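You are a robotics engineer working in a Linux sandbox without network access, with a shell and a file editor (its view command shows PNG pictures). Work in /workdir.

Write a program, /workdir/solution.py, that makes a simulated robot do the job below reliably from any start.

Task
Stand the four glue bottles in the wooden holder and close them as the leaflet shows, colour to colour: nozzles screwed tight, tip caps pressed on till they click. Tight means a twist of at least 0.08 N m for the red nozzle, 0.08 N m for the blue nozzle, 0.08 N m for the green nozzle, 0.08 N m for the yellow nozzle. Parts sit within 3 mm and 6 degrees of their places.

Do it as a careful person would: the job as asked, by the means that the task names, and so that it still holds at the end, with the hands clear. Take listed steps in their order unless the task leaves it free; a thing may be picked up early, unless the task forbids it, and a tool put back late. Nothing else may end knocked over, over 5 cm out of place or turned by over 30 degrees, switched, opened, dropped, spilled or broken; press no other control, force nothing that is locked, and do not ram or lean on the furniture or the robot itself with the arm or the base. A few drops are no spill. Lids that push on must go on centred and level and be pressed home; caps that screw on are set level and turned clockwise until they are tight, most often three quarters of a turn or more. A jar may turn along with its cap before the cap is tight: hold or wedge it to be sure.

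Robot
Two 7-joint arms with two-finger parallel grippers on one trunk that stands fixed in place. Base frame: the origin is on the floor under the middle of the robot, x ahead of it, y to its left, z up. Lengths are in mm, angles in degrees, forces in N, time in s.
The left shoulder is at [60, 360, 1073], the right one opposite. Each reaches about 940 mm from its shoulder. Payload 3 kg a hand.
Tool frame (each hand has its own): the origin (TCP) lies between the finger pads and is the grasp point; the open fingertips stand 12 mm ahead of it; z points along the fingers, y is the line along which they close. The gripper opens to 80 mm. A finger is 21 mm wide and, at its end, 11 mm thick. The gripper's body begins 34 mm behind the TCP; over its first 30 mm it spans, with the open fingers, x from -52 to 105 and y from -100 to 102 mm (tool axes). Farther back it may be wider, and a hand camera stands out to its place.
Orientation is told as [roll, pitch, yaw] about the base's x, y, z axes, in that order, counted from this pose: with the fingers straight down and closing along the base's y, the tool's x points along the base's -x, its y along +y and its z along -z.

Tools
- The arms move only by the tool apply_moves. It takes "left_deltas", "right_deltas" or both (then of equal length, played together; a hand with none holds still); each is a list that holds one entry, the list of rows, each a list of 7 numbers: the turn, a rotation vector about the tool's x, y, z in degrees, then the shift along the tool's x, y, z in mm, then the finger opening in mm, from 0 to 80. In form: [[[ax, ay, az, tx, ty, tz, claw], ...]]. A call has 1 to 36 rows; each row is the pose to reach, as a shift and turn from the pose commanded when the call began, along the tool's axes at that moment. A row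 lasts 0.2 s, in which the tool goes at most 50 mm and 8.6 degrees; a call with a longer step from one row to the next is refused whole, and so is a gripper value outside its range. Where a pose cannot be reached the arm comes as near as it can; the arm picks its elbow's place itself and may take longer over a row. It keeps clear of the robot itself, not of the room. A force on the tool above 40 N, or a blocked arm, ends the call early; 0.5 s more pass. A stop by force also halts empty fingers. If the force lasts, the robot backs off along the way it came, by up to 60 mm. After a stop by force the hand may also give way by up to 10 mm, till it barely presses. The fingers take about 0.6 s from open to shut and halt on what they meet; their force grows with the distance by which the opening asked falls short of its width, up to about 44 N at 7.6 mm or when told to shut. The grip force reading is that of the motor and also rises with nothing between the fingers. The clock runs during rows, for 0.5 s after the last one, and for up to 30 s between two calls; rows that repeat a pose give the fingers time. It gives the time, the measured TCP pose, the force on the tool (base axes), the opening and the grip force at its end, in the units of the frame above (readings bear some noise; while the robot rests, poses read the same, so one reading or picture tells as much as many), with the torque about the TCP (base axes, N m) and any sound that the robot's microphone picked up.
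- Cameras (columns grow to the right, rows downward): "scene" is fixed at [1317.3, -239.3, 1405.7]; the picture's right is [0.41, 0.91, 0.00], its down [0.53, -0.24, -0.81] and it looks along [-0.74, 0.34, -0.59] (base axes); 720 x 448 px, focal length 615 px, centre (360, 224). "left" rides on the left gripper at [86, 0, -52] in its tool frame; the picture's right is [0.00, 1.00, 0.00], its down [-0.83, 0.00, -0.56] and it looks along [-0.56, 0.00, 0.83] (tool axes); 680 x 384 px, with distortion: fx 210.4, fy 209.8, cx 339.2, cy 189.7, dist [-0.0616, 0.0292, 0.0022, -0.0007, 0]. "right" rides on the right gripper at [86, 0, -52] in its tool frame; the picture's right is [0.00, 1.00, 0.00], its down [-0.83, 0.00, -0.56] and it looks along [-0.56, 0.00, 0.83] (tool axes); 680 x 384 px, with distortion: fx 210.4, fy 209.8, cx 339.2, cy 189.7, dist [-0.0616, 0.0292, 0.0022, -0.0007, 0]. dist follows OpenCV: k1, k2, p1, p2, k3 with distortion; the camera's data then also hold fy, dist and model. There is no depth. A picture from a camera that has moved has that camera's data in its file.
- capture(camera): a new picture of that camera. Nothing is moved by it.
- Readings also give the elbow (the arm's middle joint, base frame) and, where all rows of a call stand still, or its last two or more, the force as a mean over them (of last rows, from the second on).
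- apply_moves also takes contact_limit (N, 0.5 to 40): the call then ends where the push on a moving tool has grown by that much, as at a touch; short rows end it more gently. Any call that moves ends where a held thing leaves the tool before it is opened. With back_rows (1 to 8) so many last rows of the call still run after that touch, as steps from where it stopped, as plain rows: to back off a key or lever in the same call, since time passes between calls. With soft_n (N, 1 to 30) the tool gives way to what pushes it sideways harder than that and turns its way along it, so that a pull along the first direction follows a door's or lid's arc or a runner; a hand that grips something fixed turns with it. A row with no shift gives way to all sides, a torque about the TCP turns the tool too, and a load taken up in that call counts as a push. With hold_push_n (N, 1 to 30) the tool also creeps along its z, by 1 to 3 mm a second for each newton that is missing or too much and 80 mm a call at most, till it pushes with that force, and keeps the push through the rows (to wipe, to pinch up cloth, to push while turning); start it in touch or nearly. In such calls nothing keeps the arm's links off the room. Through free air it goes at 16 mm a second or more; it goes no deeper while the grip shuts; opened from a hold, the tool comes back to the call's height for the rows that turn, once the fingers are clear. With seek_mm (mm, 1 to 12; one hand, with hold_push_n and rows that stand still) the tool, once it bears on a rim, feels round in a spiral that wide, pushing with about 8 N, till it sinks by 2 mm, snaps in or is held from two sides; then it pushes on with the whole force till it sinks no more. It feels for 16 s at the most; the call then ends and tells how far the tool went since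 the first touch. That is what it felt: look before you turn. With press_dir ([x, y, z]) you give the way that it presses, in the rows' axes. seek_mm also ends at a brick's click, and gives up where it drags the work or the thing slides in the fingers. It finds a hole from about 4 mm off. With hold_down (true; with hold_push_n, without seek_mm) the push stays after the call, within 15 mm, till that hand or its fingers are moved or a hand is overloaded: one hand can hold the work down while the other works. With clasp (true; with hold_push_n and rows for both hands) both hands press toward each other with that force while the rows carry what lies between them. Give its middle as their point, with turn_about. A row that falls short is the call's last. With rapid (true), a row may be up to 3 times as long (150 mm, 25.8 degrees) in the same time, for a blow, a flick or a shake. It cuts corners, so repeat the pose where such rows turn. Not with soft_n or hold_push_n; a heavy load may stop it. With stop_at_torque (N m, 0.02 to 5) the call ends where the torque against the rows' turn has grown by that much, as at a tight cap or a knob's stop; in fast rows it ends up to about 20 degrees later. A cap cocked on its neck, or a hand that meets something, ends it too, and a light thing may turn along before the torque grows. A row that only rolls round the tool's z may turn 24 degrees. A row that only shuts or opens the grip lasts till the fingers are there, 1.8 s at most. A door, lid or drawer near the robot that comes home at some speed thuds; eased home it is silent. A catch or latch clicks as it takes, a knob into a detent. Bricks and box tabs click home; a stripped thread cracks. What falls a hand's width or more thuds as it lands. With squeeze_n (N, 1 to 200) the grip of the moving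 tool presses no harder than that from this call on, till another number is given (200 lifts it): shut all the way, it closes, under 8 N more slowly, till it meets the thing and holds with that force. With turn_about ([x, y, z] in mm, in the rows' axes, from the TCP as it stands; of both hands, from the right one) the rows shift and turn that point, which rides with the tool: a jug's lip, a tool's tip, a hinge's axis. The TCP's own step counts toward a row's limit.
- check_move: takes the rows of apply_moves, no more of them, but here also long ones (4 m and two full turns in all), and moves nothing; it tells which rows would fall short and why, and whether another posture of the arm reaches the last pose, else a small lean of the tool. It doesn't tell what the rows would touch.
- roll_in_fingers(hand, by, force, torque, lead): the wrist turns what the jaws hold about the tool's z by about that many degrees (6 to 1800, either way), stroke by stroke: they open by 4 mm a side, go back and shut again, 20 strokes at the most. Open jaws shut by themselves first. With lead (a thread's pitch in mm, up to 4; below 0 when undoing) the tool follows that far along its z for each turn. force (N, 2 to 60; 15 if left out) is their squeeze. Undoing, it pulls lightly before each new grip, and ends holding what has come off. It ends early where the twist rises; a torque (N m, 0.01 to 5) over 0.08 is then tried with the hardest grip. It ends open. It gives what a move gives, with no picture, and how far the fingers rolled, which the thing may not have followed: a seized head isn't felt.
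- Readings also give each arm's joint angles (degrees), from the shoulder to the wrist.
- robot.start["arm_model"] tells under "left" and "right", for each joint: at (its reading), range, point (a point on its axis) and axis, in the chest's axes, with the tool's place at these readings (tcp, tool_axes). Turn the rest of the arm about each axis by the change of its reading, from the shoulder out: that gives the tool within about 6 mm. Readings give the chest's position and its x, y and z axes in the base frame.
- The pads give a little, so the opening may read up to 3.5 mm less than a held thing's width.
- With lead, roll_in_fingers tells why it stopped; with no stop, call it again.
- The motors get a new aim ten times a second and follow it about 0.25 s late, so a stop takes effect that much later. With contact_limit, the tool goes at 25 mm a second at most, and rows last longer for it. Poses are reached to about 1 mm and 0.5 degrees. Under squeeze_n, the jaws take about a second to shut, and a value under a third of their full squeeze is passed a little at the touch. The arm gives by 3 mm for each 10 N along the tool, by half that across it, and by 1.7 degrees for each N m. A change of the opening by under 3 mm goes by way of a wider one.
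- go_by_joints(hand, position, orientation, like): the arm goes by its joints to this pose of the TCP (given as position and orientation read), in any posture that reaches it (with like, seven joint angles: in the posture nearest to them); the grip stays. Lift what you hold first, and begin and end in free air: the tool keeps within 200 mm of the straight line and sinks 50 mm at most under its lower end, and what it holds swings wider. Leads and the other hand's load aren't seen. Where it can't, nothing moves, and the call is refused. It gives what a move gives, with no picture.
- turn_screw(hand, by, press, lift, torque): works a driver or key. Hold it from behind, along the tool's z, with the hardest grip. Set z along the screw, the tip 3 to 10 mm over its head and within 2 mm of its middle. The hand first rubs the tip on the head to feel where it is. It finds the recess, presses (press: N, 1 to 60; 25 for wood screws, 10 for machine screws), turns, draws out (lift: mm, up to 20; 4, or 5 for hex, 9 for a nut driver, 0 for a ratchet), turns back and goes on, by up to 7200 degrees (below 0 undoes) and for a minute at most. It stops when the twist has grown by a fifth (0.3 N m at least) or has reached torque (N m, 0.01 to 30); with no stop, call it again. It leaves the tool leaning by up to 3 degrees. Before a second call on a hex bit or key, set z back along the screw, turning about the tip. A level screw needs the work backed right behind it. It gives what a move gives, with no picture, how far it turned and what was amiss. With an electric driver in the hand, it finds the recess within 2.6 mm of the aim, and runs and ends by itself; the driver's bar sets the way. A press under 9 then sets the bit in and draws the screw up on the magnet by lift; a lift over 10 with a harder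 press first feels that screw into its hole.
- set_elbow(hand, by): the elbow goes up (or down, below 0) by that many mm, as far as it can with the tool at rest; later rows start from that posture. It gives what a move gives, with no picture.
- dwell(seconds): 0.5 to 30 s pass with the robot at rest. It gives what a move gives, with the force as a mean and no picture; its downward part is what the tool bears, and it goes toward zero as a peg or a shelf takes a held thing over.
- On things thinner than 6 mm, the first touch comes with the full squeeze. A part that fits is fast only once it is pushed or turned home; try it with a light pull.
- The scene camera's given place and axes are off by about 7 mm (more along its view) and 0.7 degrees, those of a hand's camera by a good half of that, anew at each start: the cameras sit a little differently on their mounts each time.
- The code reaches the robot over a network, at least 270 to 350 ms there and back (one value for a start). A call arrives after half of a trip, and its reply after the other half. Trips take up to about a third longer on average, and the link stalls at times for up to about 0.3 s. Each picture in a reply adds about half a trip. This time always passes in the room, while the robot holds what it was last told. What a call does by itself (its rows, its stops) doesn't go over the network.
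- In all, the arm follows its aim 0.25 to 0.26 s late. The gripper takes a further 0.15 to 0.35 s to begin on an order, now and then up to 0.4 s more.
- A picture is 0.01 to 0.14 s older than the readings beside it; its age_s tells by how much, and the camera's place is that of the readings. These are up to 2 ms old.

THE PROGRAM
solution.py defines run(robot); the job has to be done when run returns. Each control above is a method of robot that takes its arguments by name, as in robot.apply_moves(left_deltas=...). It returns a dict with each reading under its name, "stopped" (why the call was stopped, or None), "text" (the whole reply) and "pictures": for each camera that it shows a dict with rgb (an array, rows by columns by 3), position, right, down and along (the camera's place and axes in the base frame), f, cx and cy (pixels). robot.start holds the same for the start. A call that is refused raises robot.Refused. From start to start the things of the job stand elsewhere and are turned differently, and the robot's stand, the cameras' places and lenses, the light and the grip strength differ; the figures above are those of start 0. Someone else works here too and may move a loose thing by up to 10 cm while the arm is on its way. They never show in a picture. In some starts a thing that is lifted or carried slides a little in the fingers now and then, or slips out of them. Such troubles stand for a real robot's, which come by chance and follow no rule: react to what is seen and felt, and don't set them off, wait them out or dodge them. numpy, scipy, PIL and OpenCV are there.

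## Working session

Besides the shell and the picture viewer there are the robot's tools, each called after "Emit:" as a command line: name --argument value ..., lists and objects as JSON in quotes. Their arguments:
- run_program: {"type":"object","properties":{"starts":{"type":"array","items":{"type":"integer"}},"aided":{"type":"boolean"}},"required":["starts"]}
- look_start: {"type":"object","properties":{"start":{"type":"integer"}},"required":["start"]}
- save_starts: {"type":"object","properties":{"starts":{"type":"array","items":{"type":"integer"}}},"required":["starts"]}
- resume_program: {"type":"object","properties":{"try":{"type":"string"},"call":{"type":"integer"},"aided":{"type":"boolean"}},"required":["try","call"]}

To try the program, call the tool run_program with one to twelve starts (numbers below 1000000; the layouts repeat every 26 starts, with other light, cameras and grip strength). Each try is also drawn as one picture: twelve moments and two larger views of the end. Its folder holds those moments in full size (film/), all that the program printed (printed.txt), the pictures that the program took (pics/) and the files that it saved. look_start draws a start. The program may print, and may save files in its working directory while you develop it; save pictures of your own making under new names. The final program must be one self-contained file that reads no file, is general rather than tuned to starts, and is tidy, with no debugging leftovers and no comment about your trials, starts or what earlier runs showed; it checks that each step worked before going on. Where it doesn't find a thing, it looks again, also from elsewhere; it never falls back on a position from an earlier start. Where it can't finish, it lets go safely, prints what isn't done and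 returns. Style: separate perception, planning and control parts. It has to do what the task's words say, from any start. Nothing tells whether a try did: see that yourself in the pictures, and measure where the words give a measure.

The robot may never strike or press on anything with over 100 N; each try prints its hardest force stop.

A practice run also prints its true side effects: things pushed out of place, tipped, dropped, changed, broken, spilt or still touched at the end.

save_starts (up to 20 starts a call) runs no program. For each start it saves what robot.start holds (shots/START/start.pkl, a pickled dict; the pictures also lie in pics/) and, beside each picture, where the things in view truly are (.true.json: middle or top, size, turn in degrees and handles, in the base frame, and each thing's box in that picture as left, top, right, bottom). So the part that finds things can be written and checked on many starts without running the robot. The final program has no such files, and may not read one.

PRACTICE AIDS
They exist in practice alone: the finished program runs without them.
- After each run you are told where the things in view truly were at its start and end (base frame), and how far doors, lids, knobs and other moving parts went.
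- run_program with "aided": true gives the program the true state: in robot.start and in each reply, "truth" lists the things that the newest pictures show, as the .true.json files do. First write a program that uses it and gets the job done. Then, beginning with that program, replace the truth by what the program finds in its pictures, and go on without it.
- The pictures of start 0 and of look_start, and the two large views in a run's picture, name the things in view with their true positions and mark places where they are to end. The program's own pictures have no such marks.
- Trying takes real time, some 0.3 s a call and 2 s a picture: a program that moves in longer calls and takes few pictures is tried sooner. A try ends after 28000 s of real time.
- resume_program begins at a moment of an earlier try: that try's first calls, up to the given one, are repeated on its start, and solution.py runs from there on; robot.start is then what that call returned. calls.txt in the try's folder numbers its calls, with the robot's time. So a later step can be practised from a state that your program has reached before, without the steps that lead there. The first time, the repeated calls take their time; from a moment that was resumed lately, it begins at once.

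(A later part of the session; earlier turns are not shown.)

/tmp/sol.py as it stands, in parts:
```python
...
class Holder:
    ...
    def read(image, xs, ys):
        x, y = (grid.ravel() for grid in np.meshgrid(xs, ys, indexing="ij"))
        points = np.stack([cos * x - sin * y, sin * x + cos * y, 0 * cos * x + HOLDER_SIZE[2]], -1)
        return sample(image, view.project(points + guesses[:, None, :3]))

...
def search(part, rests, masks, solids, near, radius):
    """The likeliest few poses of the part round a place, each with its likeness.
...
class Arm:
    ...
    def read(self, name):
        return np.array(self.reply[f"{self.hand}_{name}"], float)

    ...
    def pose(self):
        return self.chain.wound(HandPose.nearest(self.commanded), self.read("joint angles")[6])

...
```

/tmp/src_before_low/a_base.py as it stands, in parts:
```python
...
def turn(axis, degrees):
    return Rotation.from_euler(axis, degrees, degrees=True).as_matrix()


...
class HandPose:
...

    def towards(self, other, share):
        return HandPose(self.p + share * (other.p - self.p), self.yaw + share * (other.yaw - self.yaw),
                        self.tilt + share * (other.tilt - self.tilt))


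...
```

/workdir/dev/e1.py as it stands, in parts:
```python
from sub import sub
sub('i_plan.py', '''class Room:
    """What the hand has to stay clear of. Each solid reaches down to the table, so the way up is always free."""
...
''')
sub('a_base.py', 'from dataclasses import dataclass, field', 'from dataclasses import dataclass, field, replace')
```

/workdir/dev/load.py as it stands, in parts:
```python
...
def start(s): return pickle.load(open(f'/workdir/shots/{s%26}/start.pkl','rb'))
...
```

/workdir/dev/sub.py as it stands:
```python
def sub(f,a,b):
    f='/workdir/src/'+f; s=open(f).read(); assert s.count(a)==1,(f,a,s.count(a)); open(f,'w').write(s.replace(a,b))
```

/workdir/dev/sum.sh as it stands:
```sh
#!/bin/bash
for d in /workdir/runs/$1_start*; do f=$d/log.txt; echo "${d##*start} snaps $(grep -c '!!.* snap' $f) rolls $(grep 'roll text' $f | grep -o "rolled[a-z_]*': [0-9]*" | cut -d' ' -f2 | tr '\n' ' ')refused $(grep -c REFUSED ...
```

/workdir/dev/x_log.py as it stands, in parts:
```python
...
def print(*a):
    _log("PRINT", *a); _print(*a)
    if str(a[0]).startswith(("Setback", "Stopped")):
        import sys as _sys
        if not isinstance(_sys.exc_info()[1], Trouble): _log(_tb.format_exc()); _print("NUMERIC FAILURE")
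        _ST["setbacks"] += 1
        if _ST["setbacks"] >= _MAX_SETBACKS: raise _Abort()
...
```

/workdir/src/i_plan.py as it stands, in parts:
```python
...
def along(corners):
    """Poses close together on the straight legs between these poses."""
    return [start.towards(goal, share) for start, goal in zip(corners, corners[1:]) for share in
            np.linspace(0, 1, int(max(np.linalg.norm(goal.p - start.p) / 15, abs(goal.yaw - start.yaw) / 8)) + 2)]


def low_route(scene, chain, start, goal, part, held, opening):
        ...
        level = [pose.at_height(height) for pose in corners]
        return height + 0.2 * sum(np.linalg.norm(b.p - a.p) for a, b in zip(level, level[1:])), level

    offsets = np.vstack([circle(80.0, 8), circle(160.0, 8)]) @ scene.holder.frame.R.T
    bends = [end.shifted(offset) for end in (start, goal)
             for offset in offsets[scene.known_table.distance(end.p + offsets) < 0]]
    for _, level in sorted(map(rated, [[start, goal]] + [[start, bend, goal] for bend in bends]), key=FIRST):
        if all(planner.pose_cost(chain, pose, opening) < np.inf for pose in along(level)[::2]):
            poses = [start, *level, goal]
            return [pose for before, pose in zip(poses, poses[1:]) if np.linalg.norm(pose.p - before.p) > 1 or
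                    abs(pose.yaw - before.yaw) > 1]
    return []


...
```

```bash
cd /workdir; dev/sum.sh 041; python3 - <<'E'
import glob,re,numpy as np
Q=[];none=0
for f in sorted(glob.glob('/workdir/runs/041_start*/log.txt')):
    L=open(f).read().split('\n'); pend=None
    for l in L:
        if 'low_route' in l:
            pend=l; none+='NONE' in l
        m=re.search(r'look \w+ \[.*\] q \[(.*)\]',l)
        if m and pend:
            q=np.array(m.group(1).split(),float); Q.append((abs(q[2]),f.split('/')[3],q,pend[:60])); pend=None
print(len(Q),'none',none,np.percentile([q[0] for q in Q],[50,90,100]))
for q in sorted(Q,key=lambda q:-q[0])[:6]: print(q)
E
grep -n -B22 -A32 'PRINT Setback' runs/041_start113/log.txt | cut -c1-190
```

```text
107 snaps 4 rolls 673 731 721 731 refused 0 pressabove 0 finds 12 aside 0 seeks 0 thud 0 crack 0 other 0
108 snaps 4 rolls 721 736 711 711 refused 0 pressabove 0 finds 13 aside 0 seeks 1 thud 0 crack 0 other 0
109 snaps 4 rolls 726 692 711 721 refused 0 pressabove 0 finds 12 aside 0 seeks 0 thud 0 crack 0 other 0
110 snaps 4 rolls 672 731 720 721 refused 0 pressabove 0 finds 12 aside 0 seeks 0 thud 0 crack 0 other 0
111 snaps 4 rolls 731 672 731 672 refused 0 pressabove 0 finds 13 aside 0 seeks 0 thud 0 crack 0 other 0
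112 snaps 4 rolls 720 731 731 731 refused 0 pressabove 0 finds 12 aside 0 seeks 0 thud 0 crack 0 other 0
113 snaps 4 rolls 730 721 736 711 refused 0 pressabove 1 finds 12 aside 0 seeks 1 thud 0 crack 0 other 0
114 snaps 4 rolls 731 731 731 711 refused 0 pressabove 0 finds 12 aside 0 seeks 0 thud 0 crack 0 other 0
115 snaps 4 rolls 731 721 711 711 refused 0 pressabove 0 finds 13 aside 0 seeks 0 thud 0 crack 0 other 0
116 snaps 4 rolls 721 711 711 711 refused 0 pressabove 0 finds 12 aside 0 seeks 0 thud 0 crack 0 other 0
120 none 0 [ 4. 16. 29.]
(np.float64(29.0), '041_start108', array([  60.,   37.,  -29.,  105.,   -5.,   26., -123.]), '#114    low_route red nozzle H[863.   51.3 777.3]y-205t25.0 ')
(np.float64(24.0), '041_start110', array([ 33.,  20.,  24., 124., -13.,  38., -24.]), '#38    low_route red bottle H[551.6 209.  846. ]y-28t0.0 -> ')
(np.float64(24.0), '041_start115', array([ 67.,  38., -24.,  96.,  -1.,  66., -44.]), '#38    low_route red bottle H[802.6  30.4 845.7]y188t22.5 ->')
(np.float64(22.0), '041_start111', array([ 22.,  25.,  22., 119.,  -6.,  33., -43.]), '#74    low_route green bottle H[631.  193.1 846. ]y13t-7.5 -')
(np.float64(21.0), '041_start116', array([ 18.,  30.,  21., 114.,  36.,  24., -86.]), '#113    low_route red nozzle H[834.  -36.1 776.7]y60t-30.0 -')
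(np.float64(19.0), '041_start112', array([  0.,  28.,  19., 111., -13.,  43., -62.]), '#75    low_route green bottle H[669.4 246.4 846.2]y18t0.0 ->')
335-#275 > grip right yellow tip cap GH[492.1 -12.9 757.9]y90t-30.0w16 t=828.8
336-#276    settle H[492.1 -12.9 794.9]y90t-30.0 1.20 -> None | [492.1 -13.5 795.2] F[ 0.1 -0.5  1.2] op32.4 gf0.0   
337-#277    lower 757.9 3.0 5.0 -> False | [491.7 -12.9 757.6] F[0.  0.1 1.1] op32.4 gf0.1   
338-#278    jaws 0.00 -> None | [491.7 -12.8 758. ] F[0.2 1.2 0.4] op16.1 gf44.1   
339-#279    took yellow tip cap M 3.1 right GH[492.  -13.2 757.9]y90t-30.0w16 seat F[711.   59.6 860.8]y92l0.0
340-#279 > set_on t=837.1
341-#279    low_route yellow tip cap H[492.1 -12.9 777.9]y90t-30.0 -> H[492.1 -12.9 921.9]y90t-30.0 H[572.1 -13.  921.9]y90t-30.0 H[711.   59.6 921.9]y92t-30.0 H[711.   59.6 911.9]y92t-30.0
342-#284    look right [711.7  59.7 912. ] q [ 30.  45.  -2.  79.  39.  48. -88.]
343-#284    in_hand yellow tip cap F[ 8.6  0.  14.8]y-88l150.0 -> F[ 8.6  0.1 14.8]y-88l150.0 world F[711.6  59.7 894.9]y-0l0.2  
344-#284    refit yellow bottle F[710.4  59.5 748.5]y92l0.0 1.20 0.00 -> fit F[711.   58.5 748.5]y89l0.0 a0.90 n52  
345-#284    refit yellow nozzle F[711.   58.5 844.8]y89l0.0 0.50 3.0 -> fit F[710.8  58.6 844.5]y89l0.0 a0.81 n73  
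346-#284    measure_seat yellow tip cap -> F[710.8  58.6 860.5]y89l0.0  
347-#285    settle H[710.9  58.6 899.6]y89t-30.0 0.50 -> None | [711.1  58.2 899.1] F[0.7 0.6 0.4] op16.0 gf44.0   
348-#286    lower 870.6 1.5 5.0 -> True | [711.2  58.8 877.8] F[-1.4  0.   0.9] op16.0 gf44.3  stopped in row 19 
349-#287    !! apply_moves t 857.0 snap stopped in row 12 (right hand): the force on the tool changed by as much as was asked; the commanded pose now lies on the row's line, as far along as 
350-#287    lower 865.8 1.00 14.0 -> True | [711.6  58.9 876.8] F[ 0.7 -1.   1.1] op16.0 gf43.9 snap stopped in row 12 
351-#288    jaws 32.0 -> None | [711.5  58.9 876.8] F[ 0.6 -0.4  0.4] op32.2 gf0.0   
352-#290    look right [710.9  58.8 920.9] q [ 31.  44.  -3.  81.  40.  47. -86.]
353-#290    refit yellow bottle F[711.   58.5 748.5]y89l0.0 1.20 0.00 -> fit F[711.1  58.2 748.5]y89l0.0 a0.92 n51  
354-#290    refit yellow nozzle F[711.1  58.2 844.5]y89l0.0 0.50 3.0 -> fit F[710.9  58.3 844.5]y89l0.0 a1.00 n34  
355-#290    refit yellow tip cap F[710.9  58.3 860.5]y89l0.0 0.50 3.0 -> fit F[710.8  58.2 859.3]y89l0.0 a0.90 n30  
356-#290    is_seated yellow tip cap -> False  
357:#290 PRINT Setback: the yellow tip cap does not show on its seat.
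358-#290 > recover t=860.3
359-#292 > seek yellow tip cap t=864.5
360-#295    look right [647.6  18.2 940.1] q [32. 37.  1. 83. -0. 65.  0.]
361-#299    look right [745.7  66.3 930.8] q [  31.   58.    2.   50.   -2.   67. -170.]
362-#302    look right [745.6  -8.4 950.6] q [ 29.  50.  -1.  61.  -4.  70. -88.]
363-#305    look right [659.9 113.3 930.9] q [37. 49. -0. 65.  6. 66. 82.]
364-#305    refit red bottle F[519.1  60.1 748.5]y91l0.0 1.20 -> fit F[518.9  60.5 748.5]y91l0.0 a0.80 n220  
365-#305    refit blue bottle F[583.1  60.  748.5]y91l0.0 1.20 -> fit F[582.6  60.4 748.5]y92l0.0 a0.88 n161  
366-#305    refit green bottle F[646.6  59.3 748.5]y90l0.0 1.20 -> fit F[647.   59.2 748.5]y90l0.0 a0.75 n276  
367-#305    refit yellow bottle F[711.1  58.2 748.5]y89l0.0 1.20 -> fit F[710.8  59.2 748.5]y89l0.0 a0.83 n343  
368-#305    refit yellow bottle F[711.1  58.2 748.5]y89l0.0 1.20 0.00 -> fit F[710.8  59.2 748.5]y89l0.0 a0.83 n343  
369-#305    refit yellow nozzle F[710.8  59.2 844.5]y89l0.0 0.50 3.0 -> fit F[710.8  59.1 844.7]y89l0.0 a0.92 n138  
370-#305    refit yellow tip cap F[710.8  59.1 860.7]y89l0.0 0.50 3.0 -> fit F[710.7  58.9 859.6]y89l0.0 a0.72 n112  
371-#305    is_seated yellow tip cap -> True  
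372-#305    find_on_seat yellow tip cap -> True  
373-#305 > assemble yellow tip cap t=889.6
374-#305 > press_from_above yellow tip cap t=889.6
375-#309    look right [710.5  58.7 920.6] q [ 32.  52.   1.  61.  -1.  67. -45.]
376-#309    refit yellow bottle F[710.8  59.2 748.5]y89l0.0 1.20 0.00 -> fit F[710.9  58.5 748.5]y90l0.0 a0.80 n45  
377-#309    refit yellow nozzle F[710.9  58.5 844.7]y90l0.0 0.50 3.0 -> fit F[711.1  58.6 844.6]y90l0.0 a1.00 n34  
378-#309    refit yellow tip cap F[711.1  58.6 859.5]y90l0.0 0.50 3.0 -> fit F[711.1  58.8 859.1]y90l0.0 a0.84 n31  
379-#309    is_seated yellow tip cap -> True  
380-#310    jaws 0.00 -> None | [710.4  58.7 920.9] F[-0.3  0.  -0.5] op0.0 gf25.5   
381-#311    settle H[711.1  58.8 900.8]y78t0.0 0.80 -> None | [710.7  58.8 900.1] F[ 0.4 -0.7  0.1] op0.0 gf25.3   
382-#312    lower 881.8 1.00 22.0 -> False | [712.3  59.3 895.7] F[-1.9 -2.4 20.7] op0.0 gf25.5   
383-#314    jaws 40.0 -> None | [711.   59.  911.6] F[-0.5  0.1  0.6] op40.1 gf0.0   
384-#315    look right [711.   59.  911.6] q [ 32.  53.   2.  61.  -1.  66. -44.]
385-#315    refit yellow bottle F[710.9  58.5 748.5]y90l0.0 1.20 0.00 -> fit F[711.1  59.1 748.5]y89l0.0 a0.78 n46  
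386-#315    refit yellow nozzle F[711.1  59.1 844.6]y89l0.0 0.50 3.0 -> fit F[711.   59.1 844.9]y89l0.0 a1.00 n34  
387-#315    refit yellow tip cap F[711.   59.1 859.3]y89l0.0 0.50 3.0 -> fit F[711.   59.3 859.3]y89l0.0 a0.77 n31  
388-#315    is_seated yellow tip cap -> True  
389-#315 > inspect t=913.0
```

```bash
cd /workdir; grep -n -B14 -A8 'PRINT Setback' runs/041_start108/log.txt | cut -c1-190; grep -n 'took red tip' runs/041_start108/log.txt | cut -c1-200
```

```text
247-#218    roll text: {'stopped': 'the twist at the wrist rose to the torque asked for', 'time_s': 717.8, 'fingers rolled': 711.0, 'strokes': 7}
248-#218    roll 1100.0 -> the twist at the wrist rose to the torque asked for | [ 791.9 -142.1  861.9] F[ 0.  -0.5  0.5] op43.8 gf0.1  the twist at the wrist rose to the torque asked for 
249-#219    jaws 44.0 -> None | [ 791.9 -142.1  861.8] F[-0.2 -0.7  0.6] op43.8 gf0.1   
250-#221    look right [ 791.6 -141.8  906.5] q [ 12.  50.   6.  67.  -5.  63. -25.]
251-#221    refit yellow bottle F[ 793.  -141.9  748.1]y43l0.0 1.20 0.00 -> fit F[ 791.9 -142.5  748.1]y45l0.0 a0.86 n51  
252-#221    refit yellow nozzle F[ 791.9 -142.5  850.1]y45l0.0 0.50 3.0 -> fit F[ 792.  -142.3  844.3]y45l0.0 a0.97 n73  
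253-#221    is_seated yellow nozzle -> True  
254-#221 > assemble red tip cap t=720.8
255-#225    look right [774.6   2.1 800.9] q [  25.   70.    3.   48.   -3.   60. -192.]
256-#225    refit red tip cap F[775.    2.8 740.1]y21l0.0 4.0 -> fit F[774.5   2.7 740.1]y21l0.0 a1.00 n47  
257-#225 > grip right red tip cap GH[774.7   2.7 756.1]y220t2.5w16 t=745.9
258-#226    settle H[774.7   2.7 793.1]y220t2.5 1.20 -> None | [774.6   2.4 793.4] F[ 0.9 -0.2 -0.2] op32.0 gf0.0   
259-#227    lower 756.1 3.0 5.0 -> True | [774.2   2.2 763.3] F[1.1 1.6 1.6] op32.0 gf0.1  stopped in row 13 
260-#227    took red tip cap M 3.8 right GH[775.    2.8 756.1]y220t2.5w16 seat F[656.7  -6.  860.3]y45l0.0
261:#227 PRINT Setback: the hand met something over the red tip cap.
262-#227 > recover t=751.7
263-#229 > seek red tip cap t=755.1
264-#233    look right [707.7 -31.3 940.3] q [27. 43.  0. 73.  0. 69.  0.]
265-#237    look right [774.8 -10.4 929.9] q [  25.   54.    3.   58.   -3.   63. -169.]
266-#240    look right [783.9 -74.4 950.6] q [ 23.  52.  -1.  56.  -5.  72. -88.]
267-#243    look right [729.9  62.4 930.4] q [31. 60. -1. 46.  6. 75. 82.]
268-#243    refit red bottle F[657.1  -6.1 748.1]y45l0.0 1.20 -> fit F[656.4  -6.  748.1]y44l0.0 a0.77 n256  
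269-#243    refit blue bottle F[702.2 -51.7 748.1]y46l0.0 1.20 -> fit F[701.6 -51.6 748.1]y47l0.0 a0.79 n282  
260:#227    took red tip cap M 3.8 right GH[775.    2.8 756.1]y220t2.5w16 seat F[656.7  -6.  860.3]y45l0.0
362:#310    took red tip cap M 5.7 left GH[774.6   2.6 757.5]y75t45.0w16 seat F[656.2  -6.  860.2]y44l0.0
```

```bash
cd /workdir/dev; python3 - <<'E'
from sub import sub
sub('i_plan.py','''    return [start.towards(goal, share) for start, goal in zip(corners, corners[1:]) for share in
            np.linspace(0, 1, int(max(np.linalg.norm(goal.p - start.p) / 15, abs(goal.yaw - start.yaw) / 8)) + 2)]
''','''    return [start.towards(goal, share) for start, goal in zip(corners, corners[1:])
            for share in np.linspace(0, 1, int(start.way_to(goal) / 15) + 2)]
''')
sub('i_plan.py','''            poses = [start, *level, goal]
            return [pose for before, pose in zip(poses, poses[1:]) if np.linalg.norm(pose.p - before.p) > 1 or
                    abs(pose.yaw - before.yaw) > 1]
''','''            return [pose for before, pose in zip([start, *level], [*level, goal]) if before.way_to(pose) > 1]
''')
sub('a_base.py','''    def towards(self, other, share):
''','''    def way_to(self, other):
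        """About how far the hand moves on its way to the other pose, be it by the shift or by the turn."""
        return max(np.linalg.norm(other.p - self.p), 2 * np.hypot(other.yaw - self.yaw, other.tilt - self.tilt))

    def towards(self, other, share):
''')
E
timeout 300 python3 p25.py 0 1; cd ..; dev/build.sh dev/x_log.py; awk 'length>120' src/*.py | wc -l
```

```text
0 b64/166/3/y92 A t89/138/3/y105 b64/313/4/y71 b64/128/4/y71 b64/299/4/y42 n140/305/3/y45 n140/151/4/y15 n140/112/3/y0 n140/174/3/y15 t164/115/3/y0 t164/193/3/y30 t169/223/3/y0 t164/261/3/y15 max 0.6s
1 b64/139/3/y0 b109/279/4/y144 b64/156/3/y19 b139/170/3/y8 n140/112/3/y0 n140/244/3/y0 n140/256/4/y0 n140/98/3/y30 t164/163/3/y15 t164/108/3/y0 t164/123/3/y15 t164/188/3/y15 max 0.7s
0
```

Emit:
run_program --starts '[117,118,119,120,121,122,123,124,125,126]'

```text
start 117: the program ran to its end; ended at 867 s after 301 calls; force stops 0; side effects: none; picture: runs/042_start117/film.png
truly, at the start (base frame, mm): red-labelled glue bottle middle [580.0, 180.0, 793.0], turned 116.0 degrees; blue-labelled glue bottle middle [471.0, 222.0, 793.0], turned 162.0 degrees; green-labelled glue bottle middle [767.0, -45.0, 793.0], turned -75.0 degrees; yellow-labelled glue bottle middle [571.0, -83.0, 793.0], turned 22.0 degrees; red nozzle middle [508.0, -11.0, 757.0], turned -35.0 degrees; red tip cap middle [684.0, 153.0, 752.0], turned 41.0 degrees; blue nozzle middle [642.0, 209.0, 757.0], turned 38.0 degrees; blue tip cap middle [753.0, 106.0, 752.0], turned 47.0 degrees; green nozzle middle [669.0, -81.0, 757.0], turned -44.0 degrees; green tip cap middle [407.0, -64.0, 752.0], turned -82.0 degrees; yellow nozzle middle [469.0, 148.0, 757.0], turned 159.0 degrees; yellow tip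 cap middle [381.0, -19.0, 752.0], turned 152.0 degrees; glue bottle leaflet middle [563.0, 416.0, 873.0], turned 3.0 degrees; pink pouch bundle middle [835.0, 215.0, 748.0], turned 2.0 degrees; white pouch bundle middle [835.0, -55.0, 748.0], turned 3.0 degrees
truly, at the end (base frame, mm): red-labelled glue bottle middle [469.0, 60.0, 801.0], turned 91.0 degrees; blue-labelled glue bottle middle [533.0, 60.0, 801.0], turned 90.0 degrees; green-labelled glue bottle middle [596.0, 59.0, 801.0], turned -90.0 degrees; yellow-labelled glue bottle middle [661.0, 60.0, 801.0], turned 92.0 degrees; red nozzle middle [469.0, 60.0, 861.0], turned -4.0 degrees; red tip cap middle [469.0, 60.0, 871.0], turned 28.0 degrees; blue nozzle middle [533.0, 60.0, 861.0], turned 10.0 degrees; blue tip cap middle [533.0, 60.0, 871.0], turned 50.0 degrees; green nozzle middle [596.0, 59.0, 861.0], turned -30.0 degrees; green tip cap middle [596.0, 59.0, 871.0], turned -79.0 degrees; yellow nozzle middle [661.0, 60.0, 861.0], turned 145.0 degrees; yellow tip cap middle [661.0, 60.0, 871.0], turned 156.0 degrees
All four bottles stand closed in the holder.

start 118: the program ran to its end; ended at 903 s after 316 calls; force stops 0; side effects: none; picture: runs/042_start118/film.png
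truly, at the start (base frame, mm): red-labelled glue bottle middle [578.0, 240.0, 793.0], turned 28.0 degrees; blue-labelled glue bottle middle [486.0, 194.0, 793.0], turned 54.0 degrees; green-labelled glue bottle middle [746.0, 191.0, 793.0], turned -136.0 degrees; yellow-labelled glue bottle middle [650.0, -75.0, 793.0], turned -80.0 degrees; red nozzle middle [435.0, 131.0, 757.0], turned 178.0 degrees; red tip cap middle [770.0, -62.0, 752.0], turned 32.0 degrees; blue nozzle middle [538.0, -112.0, 757.0], turned -138.0 degrees; blue tip cap middle [809.0, -88.0, 752.0], turned -83.0 degrees; green nozzle middle [715.0, -90.0, 757.0], turned 7.0 degrees; green tip cap middle [464.0, -18.0, 752.0], turned -110.0 degrees; yellow nozzle middle [619.0, 169.0, 757.0], turned 79.0 degrees; yellow tip cap middle [528.0, -38.0, 752.0], turned 39.0 degrees; glue bottle leaflet middle [615.0, 404.0, 873.0], turned 0.0 degrees; white pouch bundle middle [885.0, -55.0, 748.0], turned 3.0 degrees
truly, at the end (base frame, mm): red-labelled glue bottle middle [518.0, 61.0, 801.0], turned -90.0 degrees; blue-labelled glue bottle middle [583.0, 59.0, 801.0], turned 90.0 degrees; green-labelled glue bottle middle [646.0, 60.0, 801.0], turned -90.0 degrees; yellow-labelled glue bottle middle [711.0, 60.0, 801.0], turned -89.0 degrees; red nozzle middle [518.0, 61.0, 861.0], turned 178.0 degrees; red tip cap middle [518.0, 61.0, 871.0], turned 34.0 degrees; blue nozzle middle [583.0, 59.0, 861.0], turned -138.0 degrees; blue tip cap middle [583.0, 59.0, 871.0], turned -97.0 degrees; green nozzle middle [646.0, 60.0, 861.0], turned 8.0 degrees; green tip cap middle [646.0, 60.0, 871.0], turned -109.0 degrees; yellow nozzle middle [711.0, 60.0, 861.0], turned 110.0 degrees; yellow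 tip cap middle [711.0, 60.0, 871.0], turned 39.0 degrees
All four bottles stand closed in the holder.

start 119: the program ran to its end; ended at 884 s after 306 calls; force stops 0; side effects: none; picture: runs/042_start119/film.png
truly, at the start (base frame, mm): red-labelled glue bottle middle [481.0, 363.0, 793.0], turned 131.0 degrees; blue-labelled glue bottle middle [419.0, 280.0, 793.0], turned 163.0 degrees; green-labelled glue bottle middle [533.0, 271.0, 793.0], turned -177.0 degrees; yellow-labelled glue bottle middle [361.0, -7.0, 793.0], turned -61.0 degrees; red nozzle middle [718.0, 342.0, 757.0], turned 46.0 degrees; red tip cap middle [714.0, 80.0, 752.0], turned 133.0 degrees; blue nozzle middle [581.0, 35.0, 757.0], turned -160.0 degrees; blue tip cap middle [360.0, 63.0, 752.0], turned 75.0 degrees; green nozzle middle [506.0, 31.0, 757.0], turned 108.0 degrees; green tip cap middle [650.0, 292.0, 752.0], turned -1.0 degrees; yellow nozzle middle [341.0, 270.0, 757.0], turned 66.0 degrees; yellow tip cap middle [338.0, 110.0, 752.0], turned -132.0 degrees; glue bottle leaflet middle [508.0, 519.0, 873.0], turned 3.0 degrees; white pouch bundle middle [785.0, 45.0, 748.0], turned 3.0 degrees; pink pouch bundle middle [785.0, 315.0, 748.0], turned 2.0 degrees
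truly, at the end (base frame, mm): red-labelled glue bottle middle [419.0, 159.0, 801.0], turned 92.0 degrees; blue-labelled glue bottle middle [483.0, 160.0, 801.0], turned 91.0 degrees; green-labelled glue bottle middle [547.0, 160.0, 801.0], turned -89.0 degrees; yellow-labelled glue bottle middle [611.0, 160.0, 801.0], turned -89.0 degrees; red nozzle middle [419.0, 159.0, 861.0], turned 30.0 degrees; red tip cap middle [419.0, 159.0, 871.0], turned 135.0 degrees; blue nozzle middle [483.0, 160.0, 861.0], turned -160.0 degrees; blue tip cap middle [483.0, 160.0, 871.0], turned 60.0 degrees; green nozzle middle [547.0, 160.0, 861.0], turned 125.0 degrees; green tip cap middle [547.0, 160.0, 871.0], turned 1.0 degrees; yellow nozzle middle [611.0, 160.0, 861.0], turned 68.0 degrees; yellow tip cap middle [611.0, 160.0, 871.0], turned -132.0 degrees
All four bottles stand closed in the holder.

start 120: the program ran to its end; ended at 923 s after 325 calls; force stops 0; side effects: none; picture: runs/042_start120/film.png
truly, at the start (base frame, mm): red-labelled glue bottle middle [718.0, -57.0, 793.0], turned -95.0 degrees; blue-labelled glue bottle middle [733.0, 130.0, 793.0], turned 148.0 degrees; green-labelled glue bottle middle [635.0, 251.0, 793.0], turned -178.0 degrees; yellow-labelled glue bottle middle [854.0, 132.0, 793.0], turned 44.0 degrees; red nozzle middle [510.0, 134.0, 757.0], turned -128.0 degrees; red tip cap middle [647.0, -41.0, 752.0], turned -82.0 degrees; blue nozzle middle [577.0, 145.0, 757.0], turned 166.0 degrees; blue tip cap middle [562.0, -13.0, 752.0], turned 14.0 degrees; green nozzle middle [630.0, -103.0, 757.0], turned -155.0 degrees; green tip cap middle [506.0, -63.0, 752.0], turned -10.0 degrees; yellow nozzle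 middle [833.0, -28.0, 757.0], turned -85.0 degrees; yellow tip cap middle [702.0, -1.0, 752.0], turned -15.0 degrees; glue bottle leaflet middle [713.0, 401.0, 873.0], turned -2.0 degrees
truly, at the end (base frame, mm): red-labelled glue bottle middle [569.0, 60.0, 801.0], turned -89.0 degrees; blue-labelled glue bottle middle [633.0, 61.0, 801.0], turned 92.0 degrees; green-labelled glue bottle middle [697.0, 60.0, 801.0], turned -89.0 degrees; yellow-labelled glue bottle middle [761.0, 60.0, 801.0], turned -91.0 degrees; red nozzle middle [569.0, 60.0, 861.0], turned -110.0 degrees; red tip cap middle [569.0, 60.0, 871.0], turned -82.0 degrees; blue nozzle middle [633.0, 61.0, 861.0], turned 153.0 degrees; blue tip cap middle [633.0, 61.0, 871.0], turned 17.0 degrees; green nozzle middle [697.0, 60.0, 861.0], turned -123.0 degrees; green tip cap middle [697.0, 60.0, 871.0], turned 6.0 degrees; yellow nozzle middle [761.0, 60.0, 861.0], turned -75.0 degrees; yellow tip cap middle [761.0, 60.0, 871.0], turned -15.0 degrees
All four bottles stand closed in the holder.

start 121: the program ran to its end; ended at 921 s after 332 calls; force stops 0; side effects: none; picture: runs/042_start121/film.png
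truly, at the start (base frame, mm): red-labelled glue bottle middle [499.0, -77.0, 793.0], turned -65.0 degrees; blue-labelled glue bottle middle [418.0, 154.0, 793.0], turned 131.0 degrees; green-labelled glue bottle middle [595.0, 263.0, 793.0], turned -175.0 degrees; yellow-labelled glue bottle middle [730.0, 183.0, 793.0], turned -43.0 degrees; red nozzle middle [714.0, -102.0, 757.0], turned 177.0 degrees; red tip cap middle [757.0, 91.0, 752.0], turned 55.0 degrees; blue nozzle middle [603.0, 150.0, 757.0], turned 144.0 degrees; blue tip cap middle [408.0, -16.0, 752.0], turned -156.0 degrees; green nozzle middle [428.0, -65.0, 757.0], turned -24.0 degrees; green tip cap middle [560.0, -19.0, 752.0], turned 178.0 degrees; yellow nozzle middle [641.0, 205.0, 757.0], turned -9.0 degrees; yellow tip cap middle [380.0, -92.0, 752.0], turned -141.0 degrees; glue bottle leaflet middle [590.0, 428.0, 873.0], turned 1.0 degrees; white pouch bundle middle [835.0, -55.0, 748.0], turned 3.0 degrees; yellow pouch bundle middle [835.0, 80.0, 748.0], turned -4.0 degrees; pink pouch bundle middle [835.0, 215.0, 748.0], turned 2.0 degrees
truly, at the end (base frame, mm): red-labelled glue bottle middle [469.0, 60.0, 801.0], turned -90.0 degrees; blue-labelled glue bottle middle [533.0, 60.0, 801.0], turned 90.0 degrees; green-labelled glue bottle middle [597.0, 59.0, 801.0], turned 89.0 degrees; yellow-labelled glue bottle middle [661.0, 59.0, 801.0], turned -89.0 degrees; red nozzle middle [469.0, 60.0, 861.0], turned 176.0 degrees; red tip cap middle [469.0, 60.0, 871.0], turned 40.0 degrees; blue nozzle middle [533.0, 60.0, 861.0], turned 113.0 degrees; blue tip cap middle [533.0, 60.0, 871.0], turned -172.0 degrees; green nozzle middle [598.0, 59.0, 861.0], turned -21.0 degrees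; green tip cap middle [598.0, 59.0, 871.0], turned 177.0 degrees; yellow nozzle middle [661.0, 59.0, 861.0], turned -37.0 degrees; yellow tip cap middle [661.0, 59.0, 871.0], turned -140.0 degrees
All four bottles stand closed in the holder.

start 122: the program ran to its end; ended at 1016 s after 349 calls; force stops 0; side effects: none; picture: runs/042_start122/film.png
truly, at the start (base frame, mm): red-labelled glue bottle middle [584.0, 299.0, 793.0], turned 18.0 degrees; blue-labelled glue bottle middle [450.0, 270.0, 793.0], turned -152.0 degrees; green-labelled glue bottle middle [736.0, 249.0, 793.0], turned 51.0 degrees; yellow-labelled glue bottle middle [382.0, 126.0, 793.0], turned -123.0 degrees; red nozzle middle [468.0, -2.0, 757.0], turned -165.0 degrees; red tip cap middle [674.0, 52.0, 752.0], turned 172.0 degrees; blue nozzle middle [745.0, 326.0, 757.0], turned 157.0 degrees; blue tip cap middle [387.0, -25.0, 752.0], turned 146.0 degrees; green nozzle middle [578.0, -5.0, 757.0], turned -65.0 degrees; green tip cap middle [749.0, 27.0, 752.0], turned -44.0 degrees; yellow nozzle middle [529.0, 236.0, 757.0], turned -34.0 degrees; yellow tip cap middle [520.0, 80.0, 752.0], turned 134.0 degrees; glue bottle leaflet middle [627.0, 499.0, 873.0], turned -4.0 degrees; white pouch bundle middle [835.0, 45.0, 748.0], turned 3.0 degrees; pink pouch bundle middle [835.0, 315.0, 748.0], turned 2.0 degrees
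truly, at the end (base frame, mm): red-labelled glue bottle middle [469.0, 160.0, 801.0], turned -89.0 degrees; blue-labelled glue bottle middle [533.0, 159.0, 801.0], turned -90.0 degrees; green-labelled glue bottle middle [597.0, 160.0, 801.0], turned 90.0 degrees; yellow-labelled glue bottle middle [661.0, 160.0, 801.0], turned -88.0 degrees; red nozzle middle [469.0, 160.0, 861.0], turned -164.0 degrees; red tip cap middle [469.0, 160.0, 871.0], turned 173.0 degrees; blue nozzle middle [533.0, 159.0, 861.0], turned 143.0 degrees; blue tip cap middle [533.0, 159.0, 871.0], turned 145.0 degrees; green nozzle middle [597.0, 160.0, 861.0], turned -47.0 degrees; green tip cap middle [597.0, 160.0, 871.0], turned -5.0 degrees; yellow nozzle middle [661.0, 160.0, 861.0], turned -62.0 degrees; yellow tip cap middle [661.0, 160.0, 871.0], turned 135.0 degrees
Setback: the left hand did not arrive (stopped in row 8 (left hand): the held thing left the tool; the commanded pose is now the measured one).
All four bottles stand closed in the holder.

start 123: the program ran to its end; ended at 913 s after 313 calls; force stops 0; side effects: none; picture: runs/042_start123/film.png
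truly, at the start (base frame, mm): red-labelled glue bottle middle [620.0, 265.0, 793.0], turned 51.0 degrees; blue-labelled glue bottle middle [399.0, 288.0, 793.0], turned 72.0 degrees; green-labelled glue bottle middle [483.0, 69.0, 793.0], turned -164.0 degrees; yellow-labelled glue bottle middle [613.0, 349.0, 793.0], turned 64.0 degrees; red nozzle middle [689.0, 8.0, 757.0], turned -158.0 degrees; red tip cap middle [720.0, 74.0, 752.0], turned -50.0 degrees; blue nozzle middle [697.0, 222.0, 757.0], turned -51.0 degrees; blue tip cap middle [523.0, 284.0, 752.0], turned 10.0 degrees; green nozzle middle [388.0, 8.0, 757.0], turned 35.0 degrees; green tip cap middle [535.0, 9.0, 752.0], turned 85.0 degrees; yellow nozzle middle [336.0, 78.0, 757.0], turned -44.0 degrees; yellow tip cap middle [454.0, 245.0, 752.0], turned 59.0 degrees; glue bottle leaflet middle [527.0, 518.0, 873.0], turned -1.0 degrees; pink pouch bundle middle [785.0, 315.0, 748.0], turned 2.0 degrees; white pouch bundle middle [785.0, 45.0, 748.0], turned 3.0 degrees; yellow pouch bundle middle [785.0, 180.0, 748.0], turned -4.0 degrees
truly, at the end (base frame, mm): red-labelled glue bottle middle [420.0, 160.0, 801.0], turned 90.0 degrees; blue-labelled glue bottle middle [483.0, 160.0, 801.0], turned 91.0 degrees; green-labelled glue bottle middle [547.0, 161.0, 801.0], turned -89.0 degrees; yellow-labelled glue bottle middle [611.0, 161.0, 801.0], turned 90.0 degrees; red nozzle middle [420.0, 160.0, 861.0], turned -157.0 degrees; red tip cap middle [420.0, 160.0, 871.0], turned -37.0 degrees; blue nozzle middle [483.0, 160.0, 861.0], turned -50.0 degrees; blue tip cap middle [483.0, 160.0, 871.0], turned -3.0 degrees; green nozzle middle [547.0, 161.0, 861.0], turned 51.0 degrees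; green tip cap middle [547.0, 161.0, 871.0], turned 71.0 degrees; yellow nozzle middle [611.0, 161.0, 861.0], turned -89.0 degrees; yellow tip cap middle [611.0, 161.0, 871.0], turned 57.0 degrees
All four bottles stand closed in the holder.

start 124: the program ran to its end; ended at 898 s after 315 calls; force stops 0; side effects: none; picture: runs/042_start124/film.png
truly, at the start (base frame, mm): red-labelled glue bottle middle [547.0, -90.0, 793.0], turned 43.0 degrees; blue-labelled glue bottle middle [379.0, -56.0, 793.0], turned 157.0 degrees; green-labelled glue bottle middle [592.0, 162.0, 793.0], turned -178.0 degrees; yellow-labelled glue bottle middle [337.0, 186.0, 793.0], turned 26.0 degrees; red nozzle middle [267.0, 122.0, 757.0], turned -82.0 degrees; red tip cap middle [662.0, -47.0, 752.0], turned 107.0 degrees; blue nozzle middle [496.0, 210.0, 757.0], turned -94.0 degrees; blue tip cap middle [644.0, -107.0, 752.0], turned 135.0 degrees; green nozzle middle [309.0, -66.0, 757.0], turned 175.0 degrees; green tip cap middle [659.0, 213.0, 752.0], turned 143.0 degrees; yellow nozzle middle [612.0, -24.0, 757.0], turned -129.0 degrees; yellow tip cap middle [487.0, -20.0, 752.0], turned -122.0 degrees; glue bottle leaflet middle [465.0, 404.0, 873.0], turned 0.0 degrees; white pouch bundle middle [735.0, -55.0, 748.0], turned 3.0 degrees; yellow pouch bundle middle [735.0, 80.0, 748.0], turned -4.0 degrees; pink pouch bundle middle [735.0, 215.0, 748.0], turned 2.0 degrees
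truly, at the end (base frame, mm): red-labelled glue bottle middle [368.0, 59.0, 801.0], turned 90.0 degrees; blue-labelled glue bottle middle [432.0, 59.0, 801.0], turned 90.0 degrees; green-labelled glue bottle middle [496.0, 60.0, 801.0], turned -89.0 degrees; yellow-labelled glue bottle middle [561.0, 61.0, 801.0], turned 89.0 degrees; red nozzle middle [368.0, 59.0, 861.0], turned -97.0 degrees; red tip cap middle [368.0, 59.0, 871.0], turned 93.0 degrees; blue nozzle middle [432.0, 59.0, 861.0], turned -93.0 degrees; blue tip cap middle [432.0, 59.0, 871.0], turned 92.0 degrees; green nozzle middle [496.0, 60.0, 861.0], turned 174.0 degrees; green tip cap middle [496.0, 60.0, 871.0], turned 144.0 degrees; yellow nozzle middle [561.0, 61.0, 861.0], turned -130.0 degrees; yellow tip cap middle [561.0, 61.0, 871.0], turned -109.0 degrees
All four bottles stand closed in the holder.

start 125: the program ran to its end; ended at 1004 s after 362 calls; force stops 0; side effects: none; picture: runs/042_start125/film.png
truly, at the start (base frame, mm): red-labelled glue bottle middle [799.0, 2.0, 793.0], turned 81.0 degrees; blue-labelled glue bottle middle [468.0, -67.0, 793.0], turned 169.0 degrees; green-labelled glue bottle middle [858.0, -66.0, 793.0], turned 166.0 degrees; yellow-labelled glue bottle middle [576.0, -103.0, 793.0], turned 26.0 degrees; red nozzle middle [684.0, 43.0, 757.0], turned 120.0 degrees; red tip cap middle [549.0, -58.0, 752.0], turned 85.0 degrees; blue nozzle middle [571.0, 91.0, 757.0], turned 50.0 degrees; blue tip cap middle [775.0, -83.0, 752.0], turned -56.0 degrees; green nozzle middle [489.0, -159.0, 757.0], turned -22.0 degrees; green tip cap middle [734.0, -27.0, 752.0], turned -148.0 degrees; yellow nozzle middle [643.0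, 162.0, 757.0], turned -86.0 degrees; yellow tip cap middle [584.0, -254.0, 752.0], turned 130.0 degrees; white pouch bundle middle [764.0, -346.0, 748.0], turned -42.0 degrees; yellow pouch bundle middle [859.0, -251.0, 748.0], turned -49.0 degrees; glue bottle leaflet middle [883.0, 148.0, 873.0], turned -49.0 degrees
truly, at the end (base frame, mm): red-labelled glue bottle middle [587.0, -7.0, 801.0], turned 45.0 degrees; blue-labelled glue bottle middle [631.0, -52.0, 801.0], turned -134.0 degrees; green-labelled glue bottle middle [677.0, -96.0, 801.0], turned 44.0 degrees; yellow-labelled glue bottle middle [722.0, -142.0, 801.0], turned 46.0 degrees; red nozzle middle [587.0, -7.0, 861.0], turned 120.0 degrees; red tip cap middle [587.0, -7.0, 871.0], turned 53.0 degrees; blue nozzle middle [631.0, -52.0, 861.0], turned 36.0 degrees; blue tip cap middle [631.0, -52.0, 871.0], turned -25.0 degrees; green nozzle middle [677.0, -96.0, 861.0], turned -37.0 degrees; green tip cap middle [677.0, -96.0, 871.0], turned -149.0 degrees; yellow nozzle middle [722.0, -142.0, 861.0], turned -86.0 degrees; yellow tip cap middle [722.0, -142.0, 871.0], turned 115.0 degrees
All four bottles stand closed in the holder.

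start 126: the program ran to its end; ended at 910 s after 328 calls; force stops 0; side effects: none; picture: runs/042_start126/film.png
truly, at the start (base frame, mm): red-labelled glue bottle middle [411.0, 219.0, 793.0], turned -2.0 degrees; blue-labelled glue bottle middle [542.0, 11.0, 793.0], turned -25.0 degrees; green-labelled glue bottle middle [681.0, 316.0, 793.0], turned 49.0 degrees; yellow-labelled glue bottle middle [764.0, 300.0, 793.0], turned -84.0 degrees; red nozzle middle [592.0, 269.0, 757.0], turned 94.0 degrees; red tip cap middle [483.0, 62.0, 752.0], turned -3.0 degrees; blue nozzle middle [624.0, -35.0, 757.0], turned -106.0 degrees; blue tip cap middle [505.0, 305.0, 752.0], turned -153.0 degrees; green nozzle middle [633.0, 90.0, 757.0], turned -31.0 degrees; green tip cap middle [716.0, 12.0, 752.0], turned 91.0 degrees; yellow nozzle middle [490.0, 242.0, 757.0], turned 7.0 degrees; yellow tip cap middle [622.0, 34.0, 752.0], turned -19.0 degrees; glue bottle leaflet middle [589.0, 492.0, 873.0], turned -2.0 degrees
truly, at the end (base frame, mm): red-labelled glue bottle middle [469.0, 160.0, 801.0], turned -90.0 degrees; blue-labelled glue bottle middle [533.0, 159.0, 801.0], turned -89.0 degrees; green-labelled glue bottle middle [597.0, 160.0, 801.0], turned -91.0 degrees; yellow-labelled glue bottle middle [661.0, 160.0, 801.0], turned -89.0 degrees; red nozzle middle [469.0, 160.0, 861.0], turned 94.0 degrees; red tip cap middle [469.0, 160.0, 871.0], turned -3.0 degrees; blue nozzle middle [533.0, 159.0, 861.0], turned -71.0 degrees; blue tip cap middle [533.0, 159.0, 871.0], turned -152.0 degrees; green nozzle middle [597.0, 160.0, 861.0], turned -2.0 degrees; green tip cap middle [597.0, 160.0, 871.0], turned 88.0 degrees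; yellow nozzle middle [661.0, 160.0, 861.0], turned -6.0 degrees; yellow tip cap middle [661.0, 160.0, 871.0], turned -34.0 degrees
All four bottles stand closed in the holder.
```

```bash
cd /workdir; dev/sum.sh 042; grep -n -B8 -A26 'PRINT Setback' runs/042_start122/log.txt | grep -v 'refit' | cut -c1-200; grep -c 'low_route.*NONE' runs/042_start*/log.txt | tr '\n' ' '
```

```text
117 snaps 4 rolls 672 730 731 720 refused 0 pressabove 0 finds 12 aside 0 seeks 0 thud 0 crack 0 other 0
118 snaps 4 rolls 724 672 711 711 refused 0 pressabove 0 finds 12 aside 0 seeks 0 thud 0 crack 0 other 0
119 snaps 4 rolls 714 721 711 736 refused 1 pressabove 0 finds 12 aside 0 seeks 0 thud 0 crack 0 other 0
120 snaps 4 rolls 721 721 731 711 refused 2 pressabove 0 finds 13 aside 0 seeks 0 thud 0 crack 0 other 0
121 snaps 4 rolls 672 673 731 720 refused 0 pressabove 0 finds 12 aside 0 seeks 0 thud 0 crack 0 other 0
122 snaps 4 rolls 715 730 731 714 refused 0 pressabove 0 finds 13 aside 0 seeks 1 thud 0 crack 0 other 1
123 snaps 4 rolls 731 726 731 711 refused 0 pressabove 0 finds 13 aside 0 seeks 0 thud 0 crack 0 other 0
124 snaps 4 rolls 672 731 731 721 refused 1 pressabove 0 finds 12 aside 0 seeks 0 thud 0 crack 0 other 0
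125 snaps 4 rolls 721 721 711 721 refused 0 pressabove 0 finds 12 aside 1 seeks 1 thud 0 crack 0 other 0
126 snaps 4 rolls 726 699 711 721 refused 0 pressabove 0 finds 13 aside 0 seeks 0 thud 0 crack 0 other 0
302-#269 > grip left green tip cap GH[748.8  27.  756.6]y-0t0.0w16 t=826.9
303-#270    settle H[748.8  27.  793.6]y-0t0.0 1.20 -> None | [748.6  26.6 793.8] F[0.  0.2 0.2] op32.0 gf0.0   
304-#271    lower 756.6 3.0 5.0 -> False | [748.4  26.7 756.7] F[-0.3  0.1 -0.3] op32.0 gf0.1   
305-#272    jaws 0.00 -> None | [748.6  26.8 757.1] F[0.6 0.  0. ] op16.3 gf35.9   
306-#273    took green tip cap M 0.8 left GH[748.5  27.  756.6]y0t0.0w16 seat F[596.9 159.5 860.8]y91l0.0
307-#273 > set_on t=835.4
308-#273    low_route green tip cap H[748.8  27.  776.6]y-0t0.0 -> H[748.8  27.  920.9]y-0t0.0 H[596.5 159.4 920.9]y1t-0.1 H[596.5 159.4 910.9]y1t-0.1
309-#274    !! apply_moves t 839.3 None stopped in row 8 (left hand): the held thing left the tool; the commanded pose is now the measured one
310:#274 PRINT Setback: the left hand did not arrive (stopped in row 8 (left hand): the held thing left the tool; the commanded pose is now the measured one).
311-#274 > recover t=839.3
312-#276    jaws 32.0 -> None | [747.9  27.3 885. ] F[ 0.   0.5 -0.4] op32.0 gf0.1   
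313-#277 > seek green tip cap t=844.1
314-#281    look left [680.3  60.1 941.1] q [24. 35.  2. 86. -2. 64.  1.]
315-#285    look left [785.3  24.  930.6] q [  24.   55.    2.   56.   -3.   65. -170.]
316-#288    look left [774.6  97.3 950.5] q [ 23.  47.  -2.  66.  -4.  67. -88.]
317-#291    look left [704.6 -33.5 930.7] q [31. 47. -0. 69.  6. 65. 82.]
325-#291    is_seated green tip cap -> False  [1.1s]
326-#291    find_on_seat green tip cap -> False  [1.1s]
328-#291    best_pose green tip cap [748.3  27.3 882.5] 280.0 -> (1.04,F[748.1  25.  740.6]y21l0.0)  [1.8s]
329-#291 > assemble yellow tip cap t=869.1
330-#296    look right [519.1  80.2 801.8] q [ 38.  36.   5. 114.  22.  22. -68.]
332-#296 > grip right yellow tip cap GH[519.4  80.2 757.1]y90t-15.0w16 t=890.3
333-#297    settle H[519.4  80.2 794.1]y90t-15.0 1.20 -> None | [519.4  80.2 794.3] F[-0.7 -0.3  0.3] op32.2 gf0.1   
334-#298    lower 757.1 3.0 5.0 -> False | [519.9  80.1 757.3] F[-0.1 -0.6 -0.1] op32.2 gf0.1   
335-#299    jaws 0.00 -> None | [520.3  80.2 758.5] F[0.5 0.3 2.8] op16.3 gf35.9   
336-#300    took yellow tip cap M 2.6 right GH[519.4  80.  757.1]y90t-15.0w16 seat F[661.1 159.7 861.1]y91l0.0
runs/042_start117/log.txt:0 runs/042_start118/log.txt:0 runs/042_start119/log.txt:0 runs/042_start120/log.txt:1 runs/042_start121/log.txt:0 runs/042_start122/log.txt:0 runs/042_start123/log.txt:0 runs/042_start124/log.txt:0 runs/042_start125/log.txt:0 runs/042_start126/log.txt:0 
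```

```bash
cd /workdir; cat dev/x_drop.py dev/x_fling.py; cat dev/show.sh; ls runs | sed 's/_start.*//' | uniq -c | tr '\n' ' '; grep -h REFUSED runs/042_*/log.txt | cut -c1-420
```

```text
# ---- dev only: drop things on purpose
_DROP = dict(shapes=(BOTTLE,), chance=0.8, most=4, stop_stage=1)
_MAX_SETBACKS = 12
_travel = Worker.travel
_dropped = []
def _travel2(self, arm, goal):
    if "rng" not in _ST: _ST["rng"] = np.random.default_rng(int(abs(arm.robot.start["left_force"][0] * 1e3) + arm.robot.start["pictures"]["left"]["rgb"].sum() % 100000))
    rng = _ST["rng"]
    if self.load and self.load.part.shape in _DROP["shapes"] and self.load.part not in _dropped:
        _dropped.append(self.load.part)
        if rng.random() < _DROP["chance"] and _ST.setdefault("drops", 0) < _DROP["most"]:
            _ST["drops"] += 1
            load = [self.load.held(solid.corners) for solid in self.load.part.shape.solids]
            above, *others = route(self.scene, arm.chain, arm.pose, goal, load)
            how = rng.choice(3, p=(0.6, 0.3, 0.1))
            if how == 0: arm.go(arm.pose.towards(above, rng.uniform(0.6, 1.0)))
            elif how == 1: arm.go(above); arm.swing(above.towards(others[0], rng.uniform(0.1, 0.9)))
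            else: _travel(self, arm, goal)
            _log("DROP", self.load.part, how, _f(self.load.frame))
            arm.jaws(min(self.load.grasp.width + 6, 80)); arm.jaws(0.0, squeeze_n=30)
            raise Trouble("dropped on purpose")
    _travel(self, arm, goal)
Worker.travel = _travel2
_next = Agenda.next_step
def _next2(self):
    r = _next(self)
    if r and r[0] == "assemble" and r[1].stage >= _DROP["stop_stage"]:
        _log("BELIEF", *[f"{p}:{_f(p.frame)}" for p in self.scene.parts.values()]); _print("stage done"); raise _Abort()
    return r
Agenda.next_step = _next2

# ---- dev only: drop one nozzle and one cap from a tilted hand near the holder; skip the other colours
_MAX_SETBACKS = 10
_travel = Worker.travel
_dropped = []
def _travel2(self, arm, goal):
    if "rng" not in _ST: _ST["rng"] = np.random.default_rng(int(arm.robot.start["pictures"]["left"]["rgb"].sum() % 100000))
    rng = _ST["rng"]
    if self.load and self.load.part.shape is not BOTTLE and self.load.part not in _dropped:
        _dropped.append(self.load.part); S = self.scene; H = S.holder.frame
        for _ in range(300):
            spot = H((rng.uniform(-140, 140), rng.choice([-1, 1]) * rng.uniform(60, 100), rng.uniform(60, 110)))
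            pose = arm.chain.wound(HandPose(spot, rng.uniform(0, 360), arm.pose.tilt + rng.choice([-1, 1]) * rng.uniform(50, 70)))
            if abs(pose.tilt) < 75 and Planner(S, self.load.part).pose_cost(arm.chain, pose, 50.0) < 3 and min(s.distance(spot * (1, 1, 0) + 745 * UP) for s in S.solids()) > 15: break
        _travel(self, arm, pose)
        _log("DROP", self.load.part, _f(self.load.frame))
        arm.jaws(min(self.load.grasp.width + 6, 80)); arm.jaws(0.0, squeeze_n=30)
        raise Trouble("dropped on purpose")
    _travel(self, arm, goal)
Worker.travel = _travel2
_next = Agenda.next_step
def _next2(self):
    if "chosen" not in _ST:
        _ST["chosen"] = COLOURS[int(self.arms[0].robot.start["pictures"]["left"]["rgb"].sum() % 4)]
        for p in self.scene.parts.values():
            if p.shape is not BOTTLE and p.colour != _ST["chosen"]: p.setbacks = 99
    return _next(self)
Agenda.next_step = _next2
#!/bin/bash
# show.sh run from to : compact log
awk -v a=${2:-0} -v b=${3:-99999} '{n=substr($1,2)+0} n>=a && n<=b' /workdir/runs/$1/log.txt | grep -v "  look \|  settle \|  jaws \|4.00\? 0.00 0.00 ->\| 6.0 12.0 ->\|find_on_seat.*False\|is_seated\|roll text\|1.20 0.00 -> \|480.0 -> " | sed 's/  */ /g; s/stopped in row/row/; s/the commanded pose is now the measured one//' | cut -c1-${4:-200}
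      1 004       1 005       1 006       1 007       1 008       1 009       1 010       3 011       1 012       1 013       1 014       4 015      12 016      10 017       1 018       1 019       1 020       1 021      10 022      10 023      10 024      10 025       4 026      10 027       1 028       1 029       8 030       8 031      10 032       1 033      10 034      10 036      10 037       1 038       1 039      10 040      10 041      10 042 #293    !! REFUSED go_by_joints {'hand': 'left', 'position': [446.2348799892758, 190.00501465642336, 943.9131336474541], 'orientation': [1.5902773407317584e-15, 5.000000000000007, -23.763831404516907], 'like': [23.75377749029116, -7 it found no way there; nothing moved
#92    !! REFUSED go_by_joints {'hand': 'left', 'position': [760.6540431212663, 59.919691230079565, 984.2488714586943], 'orientation': [-6.3611093629270335e-15, 30.00034009010024, 89.90370507565923], 'like': [17.723098668480127, 39 it found no way there; nothing moved
#92    !! REFUSED go_by_joints {'hand': 'left', 'position': [800.453096508365, 96.20551682358895, 965.720334257172], 'orientation': [-0.7812403460582302, -7.746485117601883, -24.649091668168214], 'like': [19.661549334240064, 46.253 it found no way there; nothing moved
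#279    !! REFUSED go_by_joints {'hand': 'left', 'position': [309.872, 359.988, 1403.1], 'orientation': [0.0, 0.0, 0.0], 'like': [0.007026084303972207, -41.053115505066216, 0.0, 104.67057299846024, 0.001716888602729377, 116.38826948 it found no way there; nothing moved
```

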